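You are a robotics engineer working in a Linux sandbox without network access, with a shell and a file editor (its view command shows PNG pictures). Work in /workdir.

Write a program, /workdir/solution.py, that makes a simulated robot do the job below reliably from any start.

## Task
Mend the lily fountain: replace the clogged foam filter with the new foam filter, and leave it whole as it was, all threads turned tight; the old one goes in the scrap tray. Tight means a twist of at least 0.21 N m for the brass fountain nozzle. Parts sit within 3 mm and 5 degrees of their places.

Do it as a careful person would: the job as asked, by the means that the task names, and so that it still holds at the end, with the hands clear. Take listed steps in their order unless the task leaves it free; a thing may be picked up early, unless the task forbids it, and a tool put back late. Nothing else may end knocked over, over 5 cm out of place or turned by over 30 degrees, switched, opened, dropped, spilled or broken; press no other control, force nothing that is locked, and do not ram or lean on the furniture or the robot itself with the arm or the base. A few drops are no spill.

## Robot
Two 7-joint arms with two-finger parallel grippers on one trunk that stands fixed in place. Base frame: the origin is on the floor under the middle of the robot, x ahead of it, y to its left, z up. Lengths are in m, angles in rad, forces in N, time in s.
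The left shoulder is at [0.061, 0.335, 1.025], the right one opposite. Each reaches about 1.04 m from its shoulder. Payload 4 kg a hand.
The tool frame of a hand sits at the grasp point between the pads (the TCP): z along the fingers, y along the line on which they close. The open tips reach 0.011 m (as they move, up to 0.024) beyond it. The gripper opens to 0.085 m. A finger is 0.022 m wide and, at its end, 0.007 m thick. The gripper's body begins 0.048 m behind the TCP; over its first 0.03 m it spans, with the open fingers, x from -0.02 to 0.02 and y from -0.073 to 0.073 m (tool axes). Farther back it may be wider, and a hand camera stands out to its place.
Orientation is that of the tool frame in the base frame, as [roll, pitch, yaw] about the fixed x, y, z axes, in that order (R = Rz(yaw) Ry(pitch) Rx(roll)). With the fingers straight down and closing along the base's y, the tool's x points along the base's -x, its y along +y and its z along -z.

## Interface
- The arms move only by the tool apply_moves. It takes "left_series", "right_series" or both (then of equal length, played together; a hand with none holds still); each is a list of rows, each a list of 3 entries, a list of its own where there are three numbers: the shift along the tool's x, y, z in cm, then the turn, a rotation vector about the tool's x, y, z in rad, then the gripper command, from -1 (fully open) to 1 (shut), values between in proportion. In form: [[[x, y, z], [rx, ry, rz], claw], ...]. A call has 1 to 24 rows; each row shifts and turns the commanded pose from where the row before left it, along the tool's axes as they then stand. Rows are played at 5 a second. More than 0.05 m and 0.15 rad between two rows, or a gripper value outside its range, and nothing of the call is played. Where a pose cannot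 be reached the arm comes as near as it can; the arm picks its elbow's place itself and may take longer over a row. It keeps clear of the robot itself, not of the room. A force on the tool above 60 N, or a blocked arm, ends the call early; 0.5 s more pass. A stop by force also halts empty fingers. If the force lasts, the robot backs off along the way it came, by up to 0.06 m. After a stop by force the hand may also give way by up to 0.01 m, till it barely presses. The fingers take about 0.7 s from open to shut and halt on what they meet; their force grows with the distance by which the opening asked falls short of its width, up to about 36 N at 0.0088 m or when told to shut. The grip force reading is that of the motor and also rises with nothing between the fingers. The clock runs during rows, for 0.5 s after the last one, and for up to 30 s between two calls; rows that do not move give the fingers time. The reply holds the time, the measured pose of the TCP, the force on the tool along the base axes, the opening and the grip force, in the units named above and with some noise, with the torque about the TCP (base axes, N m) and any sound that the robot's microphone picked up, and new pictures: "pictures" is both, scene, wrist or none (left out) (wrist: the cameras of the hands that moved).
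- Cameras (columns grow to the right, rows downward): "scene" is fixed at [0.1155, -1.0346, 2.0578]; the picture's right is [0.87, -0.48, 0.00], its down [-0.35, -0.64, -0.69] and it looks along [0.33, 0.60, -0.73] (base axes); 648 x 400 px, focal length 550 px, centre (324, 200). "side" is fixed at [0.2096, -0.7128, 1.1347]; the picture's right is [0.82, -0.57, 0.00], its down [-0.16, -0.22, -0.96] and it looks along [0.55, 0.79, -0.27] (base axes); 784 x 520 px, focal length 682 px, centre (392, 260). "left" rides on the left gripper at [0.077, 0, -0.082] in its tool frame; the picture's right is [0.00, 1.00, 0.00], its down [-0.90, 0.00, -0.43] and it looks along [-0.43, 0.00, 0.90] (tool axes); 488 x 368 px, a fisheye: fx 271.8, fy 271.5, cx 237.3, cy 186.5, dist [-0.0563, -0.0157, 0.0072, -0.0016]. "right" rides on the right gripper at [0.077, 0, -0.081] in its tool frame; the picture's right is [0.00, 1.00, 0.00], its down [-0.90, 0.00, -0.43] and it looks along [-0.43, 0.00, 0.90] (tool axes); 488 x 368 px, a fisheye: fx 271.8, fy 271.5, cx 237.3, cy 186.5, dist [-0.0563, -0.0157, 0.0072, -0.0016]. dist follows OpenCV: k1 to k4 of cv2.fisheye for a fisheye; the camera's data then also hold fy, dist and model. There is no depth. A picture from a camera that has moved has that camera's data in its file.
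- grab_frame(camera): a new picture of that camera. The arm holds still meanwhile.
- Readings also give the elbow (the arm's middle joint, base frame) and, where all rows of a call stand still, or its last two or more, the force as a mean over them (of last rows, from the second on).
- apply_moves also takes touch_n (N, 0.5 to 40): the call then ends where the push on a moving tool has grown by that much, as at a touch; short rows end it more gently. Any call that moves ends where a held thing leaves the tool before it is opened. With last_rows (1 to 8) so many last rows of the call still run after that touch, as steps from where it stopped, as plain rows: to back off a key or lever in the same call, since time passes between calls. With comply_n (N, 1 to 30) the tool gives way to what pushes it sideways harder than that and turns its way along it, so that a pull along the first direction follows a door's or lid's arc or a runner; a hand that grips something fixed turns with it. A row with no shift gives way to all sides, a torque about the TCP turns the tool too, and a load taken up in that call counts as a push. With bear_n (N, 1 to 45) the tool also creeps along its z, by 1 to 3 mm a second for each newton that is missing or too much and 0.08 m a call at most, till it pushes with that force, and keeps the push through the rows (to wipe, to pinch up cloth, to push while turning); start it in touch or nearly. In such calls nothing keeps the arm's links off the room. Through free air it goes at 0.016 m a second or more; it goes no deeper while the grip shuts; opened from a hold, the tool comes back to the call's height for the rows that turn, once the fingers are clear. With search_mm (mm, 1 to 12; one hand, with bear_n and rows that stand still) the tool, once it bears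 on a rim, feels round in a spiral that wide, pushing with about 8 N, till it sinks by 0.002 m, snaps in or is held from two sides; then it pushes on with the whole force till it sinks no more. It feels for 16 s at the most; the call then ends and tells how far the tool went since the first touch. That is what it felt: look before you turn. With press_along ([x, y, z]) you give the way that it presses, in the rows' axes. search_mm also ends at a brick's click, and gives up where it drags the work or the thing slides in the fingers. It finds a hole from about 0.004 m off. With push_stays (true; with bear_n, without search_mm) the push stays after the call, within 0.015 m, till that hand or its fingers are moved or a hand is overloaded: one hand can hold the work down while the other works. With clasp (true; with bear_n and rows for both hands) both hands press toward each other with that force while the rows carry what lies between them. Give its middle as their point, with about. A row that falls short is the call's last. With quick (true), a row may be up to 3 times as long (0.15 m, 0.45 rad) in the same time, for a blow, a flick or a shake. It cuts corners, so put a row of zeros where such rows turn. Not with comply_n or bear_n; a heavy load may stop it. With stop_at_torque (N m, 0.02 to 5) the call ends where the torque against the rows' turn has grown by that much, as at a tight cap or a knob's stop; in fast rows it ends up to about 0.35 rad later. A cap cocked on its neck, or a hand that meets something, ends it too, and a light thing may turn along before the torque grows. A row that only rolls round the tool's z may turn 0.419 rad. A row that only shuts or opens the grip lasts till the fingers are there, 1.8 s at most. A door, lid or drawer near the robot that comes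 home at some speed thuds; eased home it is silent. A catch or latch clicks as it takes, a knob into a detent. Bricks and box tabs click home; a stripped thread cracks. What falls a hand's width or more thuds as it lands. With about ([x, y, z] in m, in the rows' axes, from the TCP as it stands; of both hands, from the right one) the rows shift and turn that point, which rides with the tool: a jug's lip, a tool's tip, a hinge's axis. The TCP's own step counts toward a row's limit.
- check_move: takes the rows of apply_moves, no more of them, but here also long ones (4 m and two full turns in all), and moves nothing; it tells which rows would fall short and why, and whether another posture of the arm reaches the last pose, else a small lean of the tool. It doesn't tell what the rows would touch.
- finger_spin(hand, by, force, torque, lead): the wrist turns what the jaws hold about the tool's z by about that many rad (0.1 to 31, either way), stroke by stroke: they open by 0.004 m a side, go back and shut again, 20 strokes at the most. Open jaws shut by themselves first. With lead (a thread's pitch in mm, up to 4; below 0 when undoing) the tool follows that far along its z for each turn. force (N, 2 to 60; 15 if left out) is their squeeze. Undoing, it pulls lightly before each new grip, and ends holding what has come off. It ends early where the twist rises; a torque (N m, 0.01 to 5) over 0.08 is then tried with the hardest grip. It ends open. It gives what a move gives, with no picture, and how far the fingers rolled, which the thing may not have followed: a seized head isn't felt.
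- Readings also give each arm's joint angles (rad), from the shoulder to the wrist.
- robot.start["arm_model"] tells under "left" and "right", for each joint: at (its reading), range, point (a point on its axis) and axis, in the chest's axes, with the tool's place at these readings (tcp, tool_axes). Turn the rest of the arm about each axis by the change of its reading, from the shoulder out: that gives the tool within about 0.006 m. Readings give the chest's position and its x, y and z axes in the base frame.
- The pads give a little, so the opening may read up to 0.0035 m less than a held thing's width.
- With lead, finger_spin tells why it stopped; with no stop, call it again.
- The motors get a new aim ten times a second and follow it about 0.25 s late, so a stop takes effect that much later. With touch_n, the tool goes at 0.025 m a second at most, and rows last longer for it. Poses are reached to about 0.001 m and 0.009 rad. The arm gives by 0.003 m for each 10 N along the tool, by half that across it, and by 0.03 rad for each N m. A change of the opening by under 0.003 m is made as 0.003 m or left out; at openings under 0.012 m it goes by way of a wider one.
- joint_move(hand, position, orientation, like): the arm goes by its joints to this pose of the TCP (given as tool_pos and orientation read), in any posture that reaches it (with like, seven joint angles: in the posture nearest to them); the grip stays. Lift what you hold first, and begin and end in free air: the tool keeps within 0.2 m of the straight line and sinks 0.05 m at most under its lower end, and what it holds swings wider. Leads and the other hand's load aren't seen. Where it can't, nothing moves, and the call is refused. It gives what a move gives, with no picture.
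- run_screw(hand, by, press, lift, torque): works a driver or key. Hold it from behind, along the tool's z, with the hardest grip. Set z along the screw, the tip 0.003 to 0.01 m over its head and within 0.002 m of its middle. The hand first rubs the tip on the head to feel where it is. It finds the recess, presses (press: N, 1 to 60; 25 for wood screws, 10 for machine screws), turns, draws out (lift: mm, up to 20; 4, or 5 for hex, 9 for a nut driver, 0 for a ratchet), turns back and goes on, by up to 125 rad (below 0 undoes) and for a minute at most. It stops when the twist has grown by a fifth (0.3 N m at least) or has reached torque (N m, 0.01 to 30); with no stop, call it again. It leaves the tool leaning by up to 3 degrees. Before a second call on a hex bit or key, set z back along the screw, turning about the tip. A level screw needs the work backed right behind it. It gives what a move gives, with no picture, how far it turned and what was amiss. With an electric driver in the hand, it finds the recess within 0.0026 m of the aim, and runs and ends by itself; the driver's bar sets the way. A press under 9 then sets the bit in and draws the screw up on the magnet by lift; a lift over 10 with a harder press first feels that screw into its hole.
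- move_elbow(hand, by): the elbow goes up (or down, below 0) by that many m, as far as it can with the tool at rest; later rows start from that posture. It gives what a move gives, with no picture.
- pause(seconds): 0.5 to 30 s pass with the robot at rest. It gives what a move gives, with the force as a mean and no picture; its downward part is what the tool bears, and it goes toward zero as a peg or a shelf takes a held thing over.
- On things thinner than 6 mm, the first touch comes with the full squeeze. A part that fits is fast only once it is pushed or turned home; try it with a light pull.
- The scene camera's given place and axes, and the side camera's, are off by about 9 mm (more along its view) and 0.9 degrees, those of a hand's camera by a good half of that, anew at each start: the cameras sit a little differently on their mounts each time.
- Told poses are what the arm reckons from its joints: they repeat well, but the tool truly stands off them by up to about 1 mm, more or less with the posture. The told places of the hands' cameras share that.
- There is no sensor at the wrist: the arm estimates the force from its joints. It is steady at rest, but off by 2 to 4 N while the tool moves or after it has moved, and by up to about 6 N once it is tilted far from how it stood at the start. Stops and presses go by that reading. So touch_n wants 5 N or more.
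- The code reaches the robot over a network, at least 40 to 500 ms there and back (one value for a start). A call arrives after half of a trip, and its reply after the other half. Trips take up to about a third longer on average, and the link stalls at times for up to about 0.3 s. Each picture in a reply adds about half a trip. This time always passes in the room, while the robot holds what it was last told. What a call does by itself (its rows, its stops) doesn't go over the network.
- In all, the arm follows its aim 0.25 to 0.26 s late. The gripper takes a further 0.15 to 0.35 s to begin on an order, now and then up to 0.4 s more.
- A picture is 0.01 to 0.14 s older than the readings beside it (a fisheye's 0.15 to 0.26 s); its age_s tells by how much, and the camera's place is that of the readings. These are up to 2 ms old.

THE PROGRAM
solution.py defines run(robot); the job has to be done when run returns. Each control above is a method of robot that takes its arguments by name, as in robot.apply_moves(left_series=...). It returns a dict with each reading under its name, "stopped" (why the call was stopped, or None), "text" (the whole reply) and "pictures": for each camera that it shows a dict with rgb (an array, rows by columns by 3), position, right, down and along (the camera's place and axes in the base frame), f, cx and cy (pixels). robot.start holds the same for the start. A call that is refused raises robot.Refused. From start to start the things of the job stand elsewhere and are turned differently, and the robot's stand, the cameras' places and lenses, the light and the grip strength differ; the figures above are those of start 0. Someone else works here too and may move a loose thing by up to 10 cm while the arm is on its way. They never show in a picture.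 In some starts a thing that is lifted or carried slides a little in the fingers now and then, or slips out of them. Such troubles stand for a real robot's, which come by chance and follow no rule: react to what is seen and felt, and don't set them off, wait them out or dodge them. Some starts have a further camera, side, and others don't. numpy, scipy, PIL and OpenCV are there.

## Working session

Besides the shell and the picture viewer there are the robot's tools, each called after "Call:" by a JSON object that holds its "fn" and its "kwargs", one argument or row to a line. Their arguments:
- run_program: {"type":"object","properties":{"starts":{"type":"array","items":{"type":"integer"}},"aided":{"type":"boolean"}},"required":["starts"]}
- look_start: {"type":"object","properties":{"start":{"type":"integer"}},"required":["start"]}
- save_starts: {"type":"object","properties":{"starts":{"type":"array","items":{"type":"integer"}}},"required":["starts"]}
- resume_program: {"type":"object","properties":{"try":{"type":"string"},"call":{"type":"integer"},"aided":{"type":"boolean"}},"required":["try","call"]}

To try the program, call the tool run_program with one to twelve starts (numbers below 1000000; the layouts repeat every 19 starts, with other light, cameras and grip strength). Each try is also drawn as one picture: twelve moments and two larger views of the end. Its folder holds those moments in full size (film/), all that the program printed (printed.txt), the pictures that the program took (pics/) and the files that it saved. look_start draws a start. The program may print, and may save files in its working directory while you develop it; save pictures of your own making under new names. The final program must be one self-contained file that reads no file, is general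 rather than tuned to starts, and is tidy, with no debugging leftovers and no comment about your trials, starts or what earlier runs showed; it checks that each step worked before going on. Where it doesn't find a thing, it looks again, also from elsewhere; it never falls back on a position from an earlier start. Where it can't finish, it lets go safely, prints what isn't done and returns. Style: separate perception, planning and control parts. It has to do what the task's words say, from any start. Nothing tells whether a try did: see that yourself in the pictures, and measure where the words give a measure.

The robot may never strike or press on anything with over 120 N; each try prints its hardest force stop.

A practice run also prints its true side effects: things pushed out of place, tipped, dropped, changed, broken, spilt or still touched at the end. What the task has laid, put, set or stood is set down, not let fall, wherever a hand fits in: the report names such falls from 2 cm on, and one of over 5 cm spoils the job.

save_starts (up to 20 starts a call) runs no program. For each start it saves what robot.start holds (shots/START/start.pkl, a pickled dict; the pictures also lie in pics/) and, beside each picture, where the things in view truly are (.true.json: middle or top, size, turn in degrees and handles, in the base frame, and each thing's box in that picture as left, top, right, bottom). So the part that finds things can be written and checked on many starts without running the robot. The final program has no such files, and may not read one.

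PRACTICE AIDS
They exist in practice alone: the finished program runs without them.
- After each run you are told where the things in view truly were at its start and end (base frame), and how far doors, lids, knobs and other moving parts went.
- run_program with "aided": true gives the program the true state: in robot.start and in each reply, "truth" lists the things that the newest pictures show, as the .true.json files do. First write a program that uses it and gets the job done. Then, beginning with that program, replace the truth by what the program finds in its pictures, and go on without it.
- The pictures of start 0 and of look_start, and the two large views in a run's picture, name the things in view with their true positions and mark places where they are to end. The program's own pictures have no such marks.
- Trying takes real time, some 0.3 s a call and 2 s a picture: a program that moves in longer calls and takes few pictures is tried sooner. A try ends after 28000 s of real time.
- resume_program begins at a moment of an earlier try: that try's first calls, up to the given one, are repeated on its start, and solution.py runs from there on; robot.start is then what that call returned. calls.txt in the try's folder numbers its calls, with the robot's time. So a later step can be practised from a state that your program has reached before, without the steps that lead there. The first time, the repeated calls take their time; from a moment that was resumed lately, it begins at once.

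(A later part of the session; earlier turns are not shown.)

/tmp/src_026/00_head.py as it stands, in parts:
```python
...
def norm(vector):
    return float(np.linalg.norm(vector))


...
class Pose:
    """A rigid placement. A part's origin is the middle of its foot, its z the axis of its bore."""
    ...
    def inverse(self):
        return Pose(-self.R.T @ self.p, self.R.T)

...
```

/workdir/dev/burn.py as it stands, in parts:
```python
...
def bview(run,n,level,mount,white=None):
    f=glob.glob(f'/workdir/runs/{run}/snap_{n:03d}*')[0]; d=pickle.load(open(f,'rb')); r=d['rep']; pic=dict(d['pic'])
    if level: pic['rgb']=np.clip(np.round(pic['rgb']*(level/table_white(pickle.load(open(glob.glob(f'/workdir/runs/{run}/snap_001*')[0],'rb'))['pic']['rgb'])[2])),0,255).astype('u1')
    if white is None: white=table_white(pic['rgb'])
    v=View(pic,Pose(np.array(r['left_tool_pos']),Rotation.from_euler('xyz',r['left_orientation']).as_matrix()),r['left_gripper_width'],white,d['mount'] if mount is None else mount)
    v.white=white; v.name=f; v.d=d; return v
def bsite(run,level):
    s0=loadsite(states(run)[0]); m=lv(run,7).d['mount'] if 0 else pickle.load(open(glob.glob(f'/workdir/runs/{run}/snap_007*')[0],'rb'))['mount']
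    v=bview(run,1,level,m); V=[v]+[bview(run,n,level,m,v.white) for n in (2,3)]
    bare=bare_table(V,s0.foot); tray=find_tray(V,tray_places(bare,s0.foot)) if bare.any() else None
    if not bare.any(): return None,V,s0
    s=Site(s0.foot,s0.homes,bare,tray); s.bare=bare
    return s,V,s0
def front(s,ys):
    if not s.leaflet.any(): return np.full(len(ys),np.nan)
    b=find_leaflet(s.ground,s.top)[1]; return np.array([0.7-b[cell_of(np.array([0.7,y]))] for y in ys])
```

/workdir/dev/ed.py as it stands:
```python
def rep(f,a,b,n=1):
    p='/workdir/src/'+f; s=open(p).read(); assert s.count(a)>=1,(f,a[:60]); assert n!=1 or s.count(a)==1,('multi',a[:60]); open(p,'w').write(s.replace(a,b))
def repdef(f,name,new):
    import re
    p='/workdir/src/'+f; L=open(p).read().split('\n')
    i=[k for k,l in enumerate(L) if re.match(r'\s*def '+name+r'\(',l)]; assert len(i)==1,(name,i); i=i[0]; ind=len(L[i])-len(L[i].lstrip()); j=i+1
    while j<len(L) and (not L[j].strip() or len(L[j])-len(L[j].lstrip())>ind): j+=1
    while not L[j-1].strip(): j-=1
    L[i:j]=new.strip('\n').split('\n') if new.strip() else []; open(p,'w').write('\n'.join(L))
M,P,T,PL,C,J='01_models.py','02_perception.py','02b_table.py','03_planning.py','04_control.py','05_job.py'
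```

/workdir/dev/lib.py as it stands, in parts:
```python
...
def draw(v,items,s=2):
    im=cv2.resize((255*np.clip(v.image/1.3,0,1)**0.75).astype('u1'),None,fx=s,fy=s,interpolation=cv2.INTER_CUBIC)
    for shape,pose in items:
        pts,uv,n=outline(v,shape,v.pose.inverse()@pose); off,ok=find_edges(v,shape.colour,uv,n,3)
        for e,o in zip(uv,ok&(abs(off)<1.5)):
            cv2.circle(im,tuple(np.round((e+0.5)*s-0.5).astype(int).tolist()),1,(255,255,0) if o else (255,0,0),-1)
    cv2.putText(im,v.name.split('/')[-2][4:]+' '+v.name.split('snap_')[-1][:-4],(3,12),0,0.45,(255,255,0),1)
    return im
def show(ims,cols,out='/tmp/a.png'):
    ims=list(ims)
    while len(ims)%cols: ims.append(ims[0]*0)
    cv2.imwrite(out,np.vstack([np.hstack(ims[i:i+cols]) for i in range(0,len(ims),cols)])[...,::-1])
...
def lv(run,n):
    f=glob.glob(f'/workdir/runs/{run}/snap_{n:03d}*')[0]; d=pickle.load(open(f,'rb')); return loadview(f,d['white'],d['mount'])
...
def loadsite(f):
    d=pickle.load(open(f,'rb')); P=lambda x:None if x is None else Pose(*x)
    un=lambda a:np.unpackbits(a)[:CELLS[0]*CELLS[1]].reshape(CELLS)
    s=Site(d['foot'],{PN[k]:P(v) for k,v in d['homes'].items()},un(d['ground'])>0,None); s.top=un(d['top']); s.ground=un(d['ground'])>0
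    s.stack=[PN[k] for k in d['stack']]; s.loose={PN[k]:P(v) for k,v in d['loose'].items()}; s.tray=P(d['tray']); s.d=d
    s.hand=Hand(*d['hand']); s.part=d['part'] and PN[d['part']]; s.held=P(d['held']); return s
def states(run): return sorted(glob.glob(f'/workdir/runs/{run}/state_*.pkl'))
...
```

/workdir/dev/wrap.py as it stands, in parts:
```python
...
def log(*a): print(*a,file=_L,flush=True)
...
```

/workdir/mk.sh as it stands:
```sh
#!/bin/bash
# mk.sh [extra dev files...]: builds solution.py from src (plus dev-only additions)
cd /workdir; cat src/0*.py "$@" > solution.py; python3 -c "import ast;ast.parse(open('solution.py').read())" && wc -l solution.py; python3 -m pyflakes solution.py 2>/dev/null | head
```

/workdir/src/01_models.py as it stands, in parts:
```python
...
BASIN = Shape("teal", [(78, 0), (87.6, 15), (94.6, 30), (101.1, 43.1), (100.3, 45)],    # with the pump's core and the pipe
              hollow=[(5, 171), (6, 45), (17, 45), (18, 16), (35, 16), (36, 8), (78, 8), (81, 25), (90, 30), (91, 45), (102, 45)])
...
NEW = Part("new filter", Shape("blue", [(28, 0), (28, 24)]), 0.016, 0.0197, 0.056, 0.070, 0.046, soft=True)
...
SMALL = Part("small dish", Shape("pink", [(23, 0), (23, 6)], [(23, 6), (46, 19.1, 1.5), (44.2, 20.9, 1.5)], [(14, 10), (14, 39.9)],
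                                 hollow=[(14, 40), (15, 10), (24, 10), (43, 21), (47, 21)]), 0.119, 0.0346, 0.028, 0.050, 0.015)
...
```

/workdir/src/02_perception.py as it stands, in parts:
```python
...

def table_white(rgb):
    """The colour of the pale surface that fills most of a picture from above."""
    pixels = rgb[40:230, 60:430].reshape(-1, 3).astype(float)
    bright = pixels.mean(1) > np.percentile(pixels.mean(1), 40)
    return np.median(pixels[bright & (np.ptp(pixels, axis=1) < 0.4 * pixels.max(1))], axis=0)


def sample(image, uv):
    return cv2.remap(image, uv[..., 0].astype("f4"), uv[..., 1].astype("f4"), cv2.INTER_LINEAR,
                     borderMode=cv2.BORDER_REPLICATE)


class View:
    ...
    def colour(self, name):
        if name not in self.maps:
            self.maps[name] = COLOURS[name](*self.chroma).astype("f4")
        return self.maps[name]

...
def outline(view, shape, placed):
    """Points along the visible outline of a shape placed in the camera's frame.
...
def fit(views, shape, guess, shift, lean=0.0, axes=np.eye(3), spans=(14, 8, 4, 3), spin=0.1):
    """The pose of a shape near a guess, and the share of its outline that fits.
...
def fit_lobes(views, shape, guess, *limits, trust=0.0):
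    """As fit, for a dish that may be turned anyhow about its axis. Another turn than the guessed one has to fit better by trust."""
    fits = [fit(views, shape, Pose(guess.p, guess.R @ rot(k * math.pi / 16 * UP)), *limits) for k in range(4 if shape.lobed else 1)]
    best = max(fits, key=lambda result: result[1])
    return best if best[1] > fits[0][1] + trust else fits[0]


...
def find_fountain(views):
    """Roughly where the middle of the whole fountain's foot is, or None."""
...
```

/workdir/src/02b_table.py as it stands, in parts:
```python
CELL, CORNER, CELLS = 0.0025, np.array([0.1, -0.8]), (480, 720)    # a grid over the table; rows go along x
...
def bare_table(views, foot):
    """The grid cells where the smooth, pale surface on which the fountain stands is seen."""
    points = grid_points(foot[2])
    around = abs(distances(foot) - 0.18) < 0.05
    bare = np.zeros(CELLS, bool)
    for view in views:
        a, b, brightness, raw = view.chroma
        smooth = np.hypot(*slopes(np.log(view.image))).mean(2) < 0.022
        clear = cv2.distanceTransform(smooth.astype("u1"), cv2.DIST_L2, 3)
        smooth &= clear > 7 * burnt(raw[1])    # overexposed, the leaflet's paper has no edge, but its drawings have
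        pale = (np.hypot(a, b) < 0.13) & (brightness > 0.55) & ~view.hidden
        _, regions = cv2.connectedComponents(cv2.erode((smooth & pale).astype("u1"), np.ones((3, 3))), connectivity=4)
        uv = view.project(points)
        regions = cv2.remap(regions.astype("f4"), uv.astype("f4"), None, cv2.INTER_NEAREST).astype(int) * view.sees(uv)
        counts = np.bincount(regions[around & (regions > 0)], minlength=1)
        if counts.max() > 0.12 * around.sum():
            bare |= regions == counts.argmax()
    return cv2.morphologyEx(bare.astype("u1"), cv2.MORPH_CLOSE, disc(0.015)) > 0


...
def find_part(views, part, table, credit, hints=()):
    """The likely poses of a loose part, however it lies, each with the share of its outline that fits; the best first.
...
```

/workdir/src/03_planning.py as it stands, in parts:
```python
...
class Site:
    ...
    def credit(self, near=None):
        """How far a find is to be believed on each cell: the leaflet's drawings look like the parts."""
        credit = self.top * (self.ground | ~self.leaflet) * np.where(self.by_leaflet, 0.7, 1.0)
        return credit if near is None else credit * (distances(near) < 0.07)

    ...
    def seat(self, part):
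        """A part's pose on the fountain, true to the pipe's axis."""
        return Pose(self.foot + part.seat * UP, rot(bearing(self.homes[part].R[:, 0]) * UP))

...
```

Call:
{"fn": "run_program", "kwargs": {
  "starts": [337,1013,228,1051,203,1019]
}}

```text
start 337: the program ran to its end; ended at 1013 s after 640 calls; force stops 0; side effects: none; picture: runs/030_start337/film.png
truly, at the start (base frame, m): fountain basin middle [0.58, 0.045, 0.826], turned -109.0 degrees; new foam filter middle [0.654, 0.25, 0.752], turned -17.0 degrees; pump cover middle [0.58, 0.045, 0.785], turned -109.0 degrees; large lily dish middle [0.58, 0.045, 0.836], turned -109.0 degrees; small lily dish middle [0.58, 0.045, 0.879], turned -109.0 degrees; brass fountain nozzle middle [0.58, 0.045, 0.916], turned -109.0 degrees; scrap top [0.581, -0.184, 0.744], turned -88.0 degrees; scrap tray middle [0.581, -0.184, 0.751], turned -88.0 degrees
truly, at the end (base frame, m): fountain basin middle [0.58, 0.045, 0.826], turned -109.0 degrees; new foam filter middle [0.58, 0.045, 0.768], turned -46.0 degrees; pump cover middle [0.58, 0.045, 0.785], turned -112.0 degrees; large lily dish middle [0.579, 0.045, 0.836], turned -113.0 degrees; small lily dish middle [0.58, 0.045, 0.879], turned -113.0 degrees; brass fountain nozzle middle [0.58, 0.045, 0.916], turned 52.0 degrees; clogged foam filter middle [0.582, -0.184, 0.756], turned -125.0 degrees; scrap top [0.581, -0.184, 0.744], turned -88.0 degrees
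The pump cover has slipped out of the fingers.
The large dish has slipped out of the fingers.
Trying again: the small dish doesn't sit right.
Trying again: something is in the way of the hand.
The fountain is mended and the clogged filter is in the scrap tray.

start 1013: the program ran to its end; ended at 611 s after 363 calls; force stops 0; side effects: none; picture: runs/030_start1013/film.png
truly, at the start (base frame, m): fountain basin middle [0.719, 0.105, 0.826], turned -90.0 degrees; new foam filter middle [0.691, 0.277, 0.752], turned -129.0 degrees; pump cover middle [0.719, 0.105, 0.785], turned -90.0 degrees; large lily dish middle [0.719, 0.105, 0.836], turned -90.0 degrees; small lily dish middle [0.719, 0.105, 0.879], turned -90.0 degrees; brass fountain nozzle middle [0.719, 0.105, 0.916], turned -90.0 degrees; scrap top [0.611, -0.104, 0.744], turned -74.0 degrees; scrap tray middle [0.611, -0.104, 0.751], turned -74.0 degrees
truly, at the end (base frame, m): fountain basin middle [0.719, 0.105, 0.826], turned -90.0 degrees; new foam filter middle [0.719, 0.104, 0.768], turned -129.0 degrees; pump cover middle [0.719, 0.104, 0.785], turned -90.0 degrees; large lily dish middle [0.719, 0.105, 0.836], turned -90.0 degrees; small lily dish middle [0.719, 0.104, 0.879], turned -90.0 degrees; brass fountain nozzle middle [0.719, 0.105, 0.916], turned 22.0 degrees; clogged foam filter middle [0.612, -0.104, 0.756], turned -112.0 degrees; scrap top [0.611, -0.104, 0.744], turned -74.0 degrees; scrap tray middle [0.611, -0.104, 0.751], turned -74.0 degrees
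The large dish has slipped out of the fingers.
The fountain is mended and the clogged filter is in the scrap tray.

start 228: the program ran to its end; ended at 643 s after 377 calls; force stops 0; side effects: none; picture: runs/030_start228/film.png
truly, at the start (base frame, m): fountain basin middle [0.623, -0.028, 0.826], turned -83.0 degrees; new foam filter middle [0.694, 0.311, 0.752], turned -90.0 degrees; pump cover middle [0.623, -0.028, 0.785], turned -83.0 degrees; large lily dish middle [0.623, -0.028, 0.836], turned -83.0 degrees; small lily dish middle [0.623, -0.028, 0.879], turned -83.0 degrees; brass fountain nozzle middle [0.623, -0.028, 0.916], turned -83.0 degrees; scrap top [0.722, -0.259, 0.744], turned -58.0 degrees; scrap tray middle [0.722, -0.259, 0.751], turned -58.0 degrees
truly, at the end (base frame, m): fountain basin middle [0.624, -0.028, 0.826], turned -83.0 degrees; new foam filter middle [0.623, -0.028, 0.768], turned -116.0 degrees; pump cover middle [0.623, -0.028, 0.785], turned -85.0 degrees; large lily dish middle [0.624, -0.029, 0.836], turned -82.0 degrees; small lily dish middle [0.624, -0.028, 0.879], turned -81.0 degrees; brass fountain nozzle middle [0.624, -0.028, 0.916], turned -62.0 degrees; clogged foam filter middle [0.719, -0.258, 0.756], turned -92.0 degrees; scrap top [0.722, -0.259, 0.744], turned -58.0 degrees
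The fountain is mended and the clogged filter is in the scrap tray.

start 1051: the program ran to its end; ended at 798 s after 406 calls; force stops 0; side effects: none; picture: runs/030_start1051/film.png
truly, at the start (base frame, m): fountain basin middle [0.719, 0.105, 0.826], turned -90.0 degrees; new foam filter middle [0.691, 0.277, 0.752], turned -129.0 degrees; pump cover middle [0.719, 0.105, 0.785], turned -90.0 degrees; large lily dish middle [0.719, 0.105, 0.836], turned -90.0 degrees; small lily dish middle [0.719, 0.105, 0.879], turned -90.0 degrees; brass fountain nozzle middle [0.719, 0.105, 0.916], turned -90.0 degrees; scrap top [0.611, -0.104, 0.744], turned -74.0 degrees; scrap tray middle [0.611, -0.104, 0.751], turned -74.0 degrees
truly, at the end (base frame, m): fountain basin middle [0.719, 0.105, 0.826], turned -90.0 degrees; new foam filter middle [0.718, 0.105, 0.768], turned 16.0 degrees; pump cover middle [0.718, 0.105, 0.785], turned -97.0 degrees; large lily dish middle [0.719, 0.105, 0.836], turned -90.0 degrees; small lily dish middle [0.718, 0.105, 0.879], turned -94.0 degrees; brass fountain nozzle middle [0.719, 0.105, 0.916], turned 17.0 degrees; clogged foam filter middle [0.618, -0.102, 0.756], turned -108.0 degrees; scrap top [0.611, -0.104, 0.744], turned -74.0 degrees; scrap tray middle [0.611, -0.104, 0.751], turned -74.0 degrees
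The new filter has slipped out of the fingers.
The fountain is mended and the clogged filter is in the scrap tray.

start 203: the program ran to its end; ended at 708 s after 384 calls; force stops 0; side effects: none; picture: runs/030_start203/film.png
truly, at the start (base frame, m): fountain basin middle [0.599, 0.169, 0.826], turned -83.0 degrees; new foam filter middle [0.557, 0.448, 0.752], turned -46.0 degrees; pump cover middle [0.599, 0.169, 0.785], turned -83.0 degrees; large lily dish middle [0.599, 0.169, 0.836], turned -83.0 degrees; small lily dish middle [0.599, 0.169, 0.879], turned -83.0 degrees; brass fountain nozzle middle [0.599, 0.169, 0.916], turned -83.0 degrees; scrap top [0.61, -0.077, 0.744], turned -74.0 degrees
truly, at the end (base frame, m): fountain basin middle [0.598, 0.169, 0.826], turned -83.0 degrees; new foam filter middle [0.598, 0.169, 0.768], turned -74.0 degrees; pump cover middle [0.598, 0.169, 0.785], turned -81.0 degrees; large lily dish middle [0.599, 0.169, 0.836], turned -84.0 degrees; small lily dish middle [0.598, 0.169, 0.879], turned -83.0 degrees; brass fountain nozzle middle [0.598, 0.169, 0.916], turned 30.0 degrees; clogged foam filter middle [0.611, -0.077, 0.756], turned -102.0 degrees; scrap top [0.61, -0.077, 0.744], turned -74.0 degrees; scrap tray middle [0.61, -0.077, 0.751], turned -74.0 degrees
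The fountain is mended and the clogged filter is in the scrap tray.

start 1019: the program ran to its end; ended at 641 s after 356 calls; force stops 0; side effects: none; picture: runs/030_start1019/film.png
truly, at the start (base frame, m): fountain basin middle [0.58, 0.153, 0.826], turned -104.0 degrees; new foam filter middle [0.473, 0.38, 0.752], turned 167.0 degrees; pump cover middle [0.58, 0.153, 0.785], turned -104.0 degrees; large lily dish middle [0.58, 0.153, 0.836], turned -104.0 degrees; small lily dish middle [0.58, 0.153, 0.879], turned -104.0 degrees; brass fountain nozzle middle [0.58, 0.153, 0.916], turned -104.0 degrees; scrap top [0.561, -0.118, 0.744], turned -94.0 degrees; scrap tray middle [0.561, -0.118, 0.751], turned -94.0 degrees
truly, at the end (base frame, m): fountain basin middle [0.58, 0.153, 0.826], turned -104.0 degrees; new foam filter middle [0.579, 0.153, 0.768], turned 112.0 degrees; pump cover middle [0.58, 0.153, 0.785], turned -104.0 degrees; large lily dish middle [0.58, 0.153, 0.836], turned -104.0 degrees; small lily dish middle [0.58, 0.153, 0.879], turned -103.0 degrees; brass fountain nozzle middle [0.58, 0.153, 0.916], turned 22.0 degrees; clogged foam filter middle [0.562, -0.115, 0.756], turned -127.0 degrees; scrap top [0.561, -0.118, 0.744], turned -94.0 degrees; scrap tray middle [0.561, -0.118, 0.751], turned -94.0 degrees
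The fountain is mended and the clogged filter is in the scrap tray.
```

```bash
cd /workdir; L=runs/030_start337/log.txt; grep -n '!' $L | cut -c1-140; for n in $(grep -n '!step' $L | cut -d: -f1); do echo ---; sed -n "$((n-9)),$((n+1))p" $L | sed 's/ q \[.*//; s/  */ /g' | cut -c1-170; done
```

```text
270:  !step Lost('the part has left the fingers')
344:  !step Lost('the part has left the fingers')
432:  !step Failure("the small dish doesn't sit right")
490:  !step Failure('something is in the way of the hand')
---
 =record pump cover [660.5 360.8 740. ] 
 =still_there pump cover True 
#215 340s close_on>grip 1 [0.6563, 0.3584, 0.8005] F [-0.2, -0.3, 0.6] w 0.0305 45.9
#216 341s pick_up>shift 2 [0.6561, 0.3585, 0.8157] F [0.6, -0.9, -1.5] w 0.0305 46.2
 snap 43 check_load
 fit in near: sup 0.86 d [0.1 0. 1.1]
 =check_load pump cover held [37.6 -0.1 47.6] tilt 0.74 
 =step STEP call 218 hold pump cover stack ['new f'] loose {'nozzl': [700.0, 140.0, 739.0], 'small': [701.0, -100.0, 739.0], 'large': [520.0, 380.0, 739.0], 'clogg': [583
#219 344s travel>follow 23 [0.6385, 0.2926, 0.8505] F [0.7, 0.5, -0.6] w 0.0195 0.1
 !step Lost('the part has left the fingers')
#220 345s book_loss>grip 1 [0.6384, 0.2925, 0.8502] F [0.4, -0.7, -0.2] w 0.0548 0.1
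---
 =record large dish [520.6 380. 739.9] 
 =still_there large dish True 
#277 438s close_on>grip 1 [0.5166, 0.3762, 0.7832] F [-0.2, -1.8, -0.4] w 0.0267 46.4
#278 439s pick_up>shift 2 [0.5162, 0.3762, 0.7986] F [0.1, 0.5, -3.1] w 0.0267 46.8
 snap 58 check_load
 fit in near: sup 0.98 d [-0.3 -0.1 1. ]
 =check_load large dish held [25.7 0.1 35.1] tilt 0.75 
 =step STEP call 280 hold large dish stack ['new f', 'pump '] loose {'nozzl': [700.0, 140.0, 739.0], 'small': [701.0, -100.0, 739.0], 'clogg': [583.0, -184.0, 739.0]}
#281 442s travel>follow 24 [0.5324, 0.2838, 0.8428] F [-0.3, 0.1, 0.2] w 0.0152 0.1
 !step Lost('the part has left the fingers')
#282 444s book_loss>grip 1 [0.5324, 0.2835, 0.8429] F [-1.1, -0.3, 0.2] w 0.0505 0.1
---
#346 545s slide_on>feel_for_hole 4 6 4 [0.5762, 0.0446, 0.8981] F [-0.4, 0.1, -0.5] w 0.0267 46.9
#347 545s lower>shift 1 8 [0.5764, 0.0448, 0.8981] F [-0.8, 0.0, 5.9] w 0.0267 46.4
#348 547s let_go>grip 1 [0.5762, 0.0449, 0.898] F [0.1, 0.4, -0.2] w 0.0367 0.1
#349 548s put_on>shift 3 [0.576, 0.0449, 0.9552] F [0.3, -0.5, -1.0] w 0.0367 0.1
#350 549s reach_over_pipe>grip 1 [0.5762, 0.0448, 0.9554] F [-0.2, 0.0, -0.3] w 0.0495 0.0
#351 550s travel>follow 2 [0.5739, 0.0438, 0.957] F [1.0, -0.4, 0.0] w 0.0495 0.1
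 snap 75 reach_over_pipe
 fit in fountain_stayed: sup 0.35 d [-0.3 0.2 0. ]
 =fountain_stayed True 
 !step Failure("the small dish doesn't sit right")
#354 555s travel>follow 15 [0.4998, 0.3609, 1.0801] F [0.0, -0.6, 1.0] w 0.0495 0.1
---
 snap 94 look_past_load
 find_part in inspect: [([576.0, 44.0, 852.0], 0.31, 0.3)]
 =inspect small dish False guess final 
#413 658s travel>follow 9 [0.5733, 0.044, 0.9166] F [0.4, -0.3, -0.1] w 0.0495 0.1
 snap 95 reach_over_pipe
 fit in fountain_stayed: sup 0.36 d [-0.3 0.4 0. ]
 =fountain_stayed True 
#416 661s creep>follow 4 12 [0.5738, 0.0443, 0.8933] F [0.7, -0.2, 2.1] w 0.0495 0.3
#417 663s creep>shift 4 [0.5745, 0.0439, 0.9519] F [0.4, -1.0, -0.6] w 0.0495 0.1
 !step Failure('something is in the way of the hand')
#418 667s travel>follow 15 [0.5003, 0.3613, 1.0795] F [0.1, -0.4, 0.6] w 0.0495 0.1
```

```bash
cd /workdir; export OMP_NUM_THREADS=1; cat > /tmp/t2.py <<'E'
exec(open('dev/lib.py').read())
run='030_start337'
s=loadsite([f for f in states(run) if int(f[-7:-4])<354][-1]); s.homes
ims=[];cs=[]
for n in (75,91,92,94):
    v=lv(run,n)
    pose,sup=fit_lobes([v],SMALL.shape,s.seat(SMALL),(0,0.001,0.01),0,np.eye(3),(24,12,6,3))
    ims.append(draw(v,[(SMALL.shape,pose)],1)); c=(v.colour('pink')*255).astype('u1'); cs.append(np.dstack([c]*3))
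    print(n,round(sup,2),(pose.p-s.seat(SMALL).p)*1000)
    if n==75:
        pts,uv,nn=outline(v,SMALL.shape,v.pose.inverse()@s.seat(SMALL)); q=uv-6*nn
        print(np.array([sample(c,q[None])[0] for c in v.chroma[3]]).T[::14].astype(int).tolist())
show(ims+cs,4)
im=cv2.imread('/tmp/a.png'); cv2.imwrite('/tmp/a.png',cv2.resize(im,None,fx=0.85,fy=0.85,interpolation=cv2.INTER_AREA))
E
python3 /tmp/t2.py; sed -n '433,560p' runs/030_start337/log.txt | grep 'find_part\|=inspect\|STEP\|!step\|=record' | sed 's/ q \[.*//; s/  */ /g; s/loose.*//' | cut -c1-150
```

```text
75 0.29 [0.  3.3 3.8]
[[248, 193, 192], [254, 220, 218], [254, 175, 176], [254, 250, 250], [254, 229, 231], [254, 196, 200]]
91 0.28 [ 0.   1.4 -2.5]
92 0.22 [0.  0.1 0.2]
94 0.15 [  0.   -1.2 -25.5]
 =step STEP call 362 hold None stack ['new f', 'pump ', 'large'] 
 find_part in search: [([577.0, 55.0, 855.0], 0.91, 0.31), ([615.0, 10.0, 800.0], 0.81, 0.25)]
 find_part in inspect: [([580.0, 44.0, 856.0], 0.15, 0.33)]
 =inspect small dish False guess final 
 find_part in inspect: [([576.0, 43.0, 851.0], 0.36, 0.34), ([603.0, 10.0, 756.0], 0.45, 0.16), ([615.0, 10.0, 812.0], 0.94, 0.1)]
 =inspect small dish False guess final 
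 find_part in search: [([581.0, 45.0, 857.0], 0.08, 0.37), ([563.0, 31.0, 910.0], 1.4, 0.17)]
 find_part in inspect: [([576.0, 44.0, 852.0], 0.31, 0.3)]
 =inspect small dish False guess final 
 !step Failure('something is in the way of the hand')
 =step STEP call 426 hold None stack ['new f', 'pump ', 'large'] 
 find_part in search: [([565.0, 41.0, 862.0], 0.38, 0.42), ([638.0, -65.0, 742.0], 0.26, 0.24), ([642.0, -138.0, 745.0], 0.04, 0.0)]
 find_part in inspect: [([575.0, 41.0, 852.0], 0.32, 0.4)]
 =inspect small dish True guess final 
 =record small dish [575.4 41.3 852.1] 
 =step STEP call 444 hold None stack ['new f', 'pump ', 'large'] 
 =record small dish [576.4 42.5 851.9] 
 =record small dish [578.7 42.7 851.4] 
 =record small dish [579.6 218. 736.2] 
 =step STEP call 464 hold None stack ['new f', 'pump ', 'large'] 
 =record small dish [582.8 219.7 737.7] 
 =record small dish [579. 218.8 739.3] 
 =step STEP call 477 hold small dish stack ['new f', 'pump ', 'large'] 
```

View /tmp/a.png

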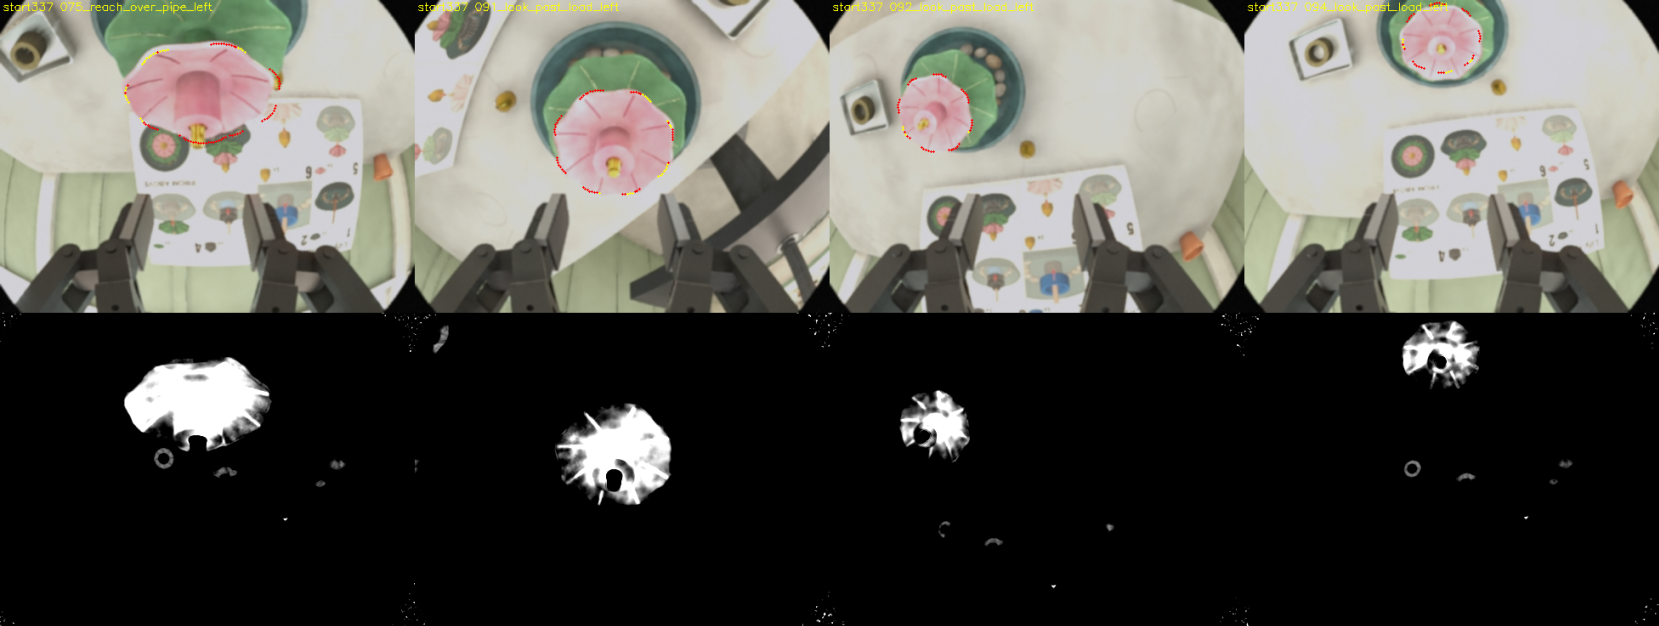

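```bash
cd /workdir; export OMP_NUM_THREADS=1; cat > /tmp/e.py <<'E'
exec(open('dev/ed.py').read())
repdef(P,'table_white','''def table_white(rgb):
    """The colour of the pale surface that fills most of a picture from above. If it is overexposed, its shadows tell its hue."""
    pixels = rgb[40:230, 60:430].reshape(-1, 3).astype(float)
    pale = np.ptp(pixels, axis=1) < 0.4 * pixels.max(1)
    white = np.median(pixels[pale & (pixels.mean(1) >= np.percentile(pixels.mean(1), 40))], axis=0)
    shaded = pixels[pale & (abs(pixels.max(1) - 235) < 15)]
    if white.max() < 250 or len(shaded) < 100:
        return white
    hue = np.median(shaded / shaded.mean(1, keepdims=True), axis=0)
    return hue * (white / hue).max()''')
rep(T,"pale = (np.hypot(a, b) < 0.13) & (brightness > 0.55) & ~view.hidden","pale = ((np.hypot(a, b) < 0.13) & (brightness > 0.55) | (np.min(raw, axis=0) > 220)) & ~view.hidden")
E
python3 /tmp/e.py; cat > /tmp/t8.py <<'E'
exec(open('dev/burn.py').read())
np.set_printoptions(precision=0)
runs=[r.split('/')[-1] for r in sorted(glob.glob('runs/025*')+glob.glob('runs/026*'))]
err=[]
for run in runs:
    w=bview(run,1,0,np.zeros(6)).white
    if run.endswith('337'): print(w); continue
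    e=[]
    for level in (235,248,262):
        w2=bview(run,1,level,np.zeros(6)).white; r=np.log(w2/(w*level/w[2])); e+=[r[0]-r[1],r[2]-r[1],r[1]]
    err.append(e)
print(np.abs(err).max(0)*1000, np.abs(err).mean(0)*1000)
run='030_start337'
s=loadsite([f for f in states(run) if int(f[-7:-4])<354][-1]); w=bview(run,1,0,np.zeros(6)).white
for n in (75,91,92,94):
    v=bview(run,n,0,None,w)
    pose,sup=fit_lobes([v],SMALL.shape,s.seat(SMALL),(0,0.001,0.01),0,np.eye(3),(24,12,6,3))
    print(n,round(sup,2),(pose.p-s.seat(SMALL).p)*1000, 'basin',round(fit([v],BASIN,Pose(s.foot),(0.005,0.005,0))[1],2),round(fit([lv(run,n)],BASIN,Pose(s.foot),(0.005,0.005,0))[1],2))
E
python3 /tmp/t8.py
```

```text
[287. 281. 245.]
[23. 61. 61. 49. 75. 75. 50. 94. 67.] [ 6. 15. 15.  7. 25. 24. 16. 41. 23.]
75 0.61 [0. 0. 1.] basin 0.38 0.35
91 0.92 [ 0. -0. -0.] basin 0.71 0.6
92 0.89 [0. 0. 1.] basin 0.75 0.73
94 0.75 [ 0. -1.  2.] basin 0.99 0.88
```

```bash
cd /workdir; export OMP_NUM_THREADS=1; cat > /tmp/t5.py <<'E'
exec(open('dev/burn.py').read())
from multiprocessing import Pool
runs=[r.split('/')[-1] for r in sorted(glob.glob('runs/025*')+glob.glob('runs/026*'))]
def one(run):
    s,V,s0=bsite(run,0); ys=np.array([-0.15,0.15])+s.foot[1]; ref=front(s,ys); t0=s.tray
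    out=f'{run[9:]} extra {(s.bare&~s0.ground).sum()}'
    for level in (0,240):
        if run.endswith('337') and level: break
        s,V,_=bsite(run,level)
        if s is None: out+=' | no table'; continue
        f=find_part(V,NEW,s.table,s.credit())
        out+=f' | {s.leaflet.sum()*CELL**2:.2f} {(front(s,ys)-ref)[0]*1000:3.0f} {(front(s,ys)-ref)[1]*1000:3.0f} t'+(f'{norm(s.tray.p-t0.p)*1000:2.0f}' if s.tray else '--')+(f' {f[0][1]:.2f}' if f else ' ----')+f' {find_fountain(V) is not None}'[:2]
    return out
with Pool(2) as p: print('\n'.join(p.map(one,runs)))
E
time python3 /tmp/t5.py
```

```text
324 extra 0 | 0.12   0   0 t 0 0.93 T | 0.12 -18 -19 t 0 0.92 T
325 extra 0 | 0.14   0   0 t 0 0.96 T | 0.15 -39  35 t 0 0.95 T
326 extra 0 | 0.14   0   0 t 0 0.96 T | 0.13 -81 -18 t 2 0.96 T
327 extra 0 | 0.15   0   0 t 0 0.99 T | 0.14  45  -9 t 2 1.00 T
328 extra 0 | 0.27   0   0 t 0 1.00 T | 0.27  -1  -3 t 3 1.00 T
329 extra 0 | 0.13   0   0 t 0 1.00 T | 0.13   2  -4 t 0 1.00 T
330 extra 0 | 0.16   0   0 t 0 0.92 T | 0.16 -17 -12 t 0 0.89 T
331 extra 0 | 0.11   0   0 t 0 0.95 T | 0.12  -4 -10 t 0 0.94 T
332 extra 0 | 0.13   0   0 t 0 0.99 T | 0.14 -23 -15 t 3 0.98 T
333 extra 0 | 0.13   0   0 t 0 0.94 T | 0.15  -4  -7 t 0 0.93 T
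334 extra 0 | 0.11   0   0 t 0 0.96 T | 0.10  31  14 t 0 0.96 T
335 extra 0 | 0.16   0   0 t 0 1.00 T | 0.17 -20 -13 t 0 0.99 T
336 extra 0 | 0.13   0   0 t 0 1.00 T | 0.13 -13  12 t 0 1.00 T
337 extra 2348 | 0.16   0   0 t 0 0.98 T
338 extra 0 | 0.13   0   0 t 0 0.97 T | 0.12  58  12 t 0 0.90 T
339 extra 0 | 0.19   0   0 t 0 0.99 T | 0.19 -17 -10 t 0 1.00 T
340 extra 0 | 0.13   0   0 t 0 1.00 T | 0.14 -14  -5 t 0 1.00 T
341 extra 0 | 0.13   0   0 t 0 0.98 T | 0.14 -27 -15 t 2 0.96 T
342 extra 0 | 0.12   0   0 t 0 0.97 T | 0.12   3  -4 t 2 0.98 T
343 extra 0 | 0.13   0   0 t 0 0.95 T | 0.13 -19 -13 t 0 0.94 T
344 extra 0 | 0.14   0   0 t 0 0.95 T | 0.16 -41  19 t 3 0.95 T
345 extra 0 | 0.13   0   0 t 0 0.95 T | 0.09 -24 -11 t 0 0.96 T
346 extra 0 | 0.26   0   0 t 0 0.99 T | 0.15   1  -9 t 0 1.00 T
347 extra 0 | 0.14   0   0 t 0 1.00 T | 0.13   5 -21 t 0 1.00 T
real	1m32.546s
user	2m53.611s
sys	0m1.663s
```

```bash
cd /workdir; ./mk.sh dev/wrap.py
```

```text
1966 solution.py
```

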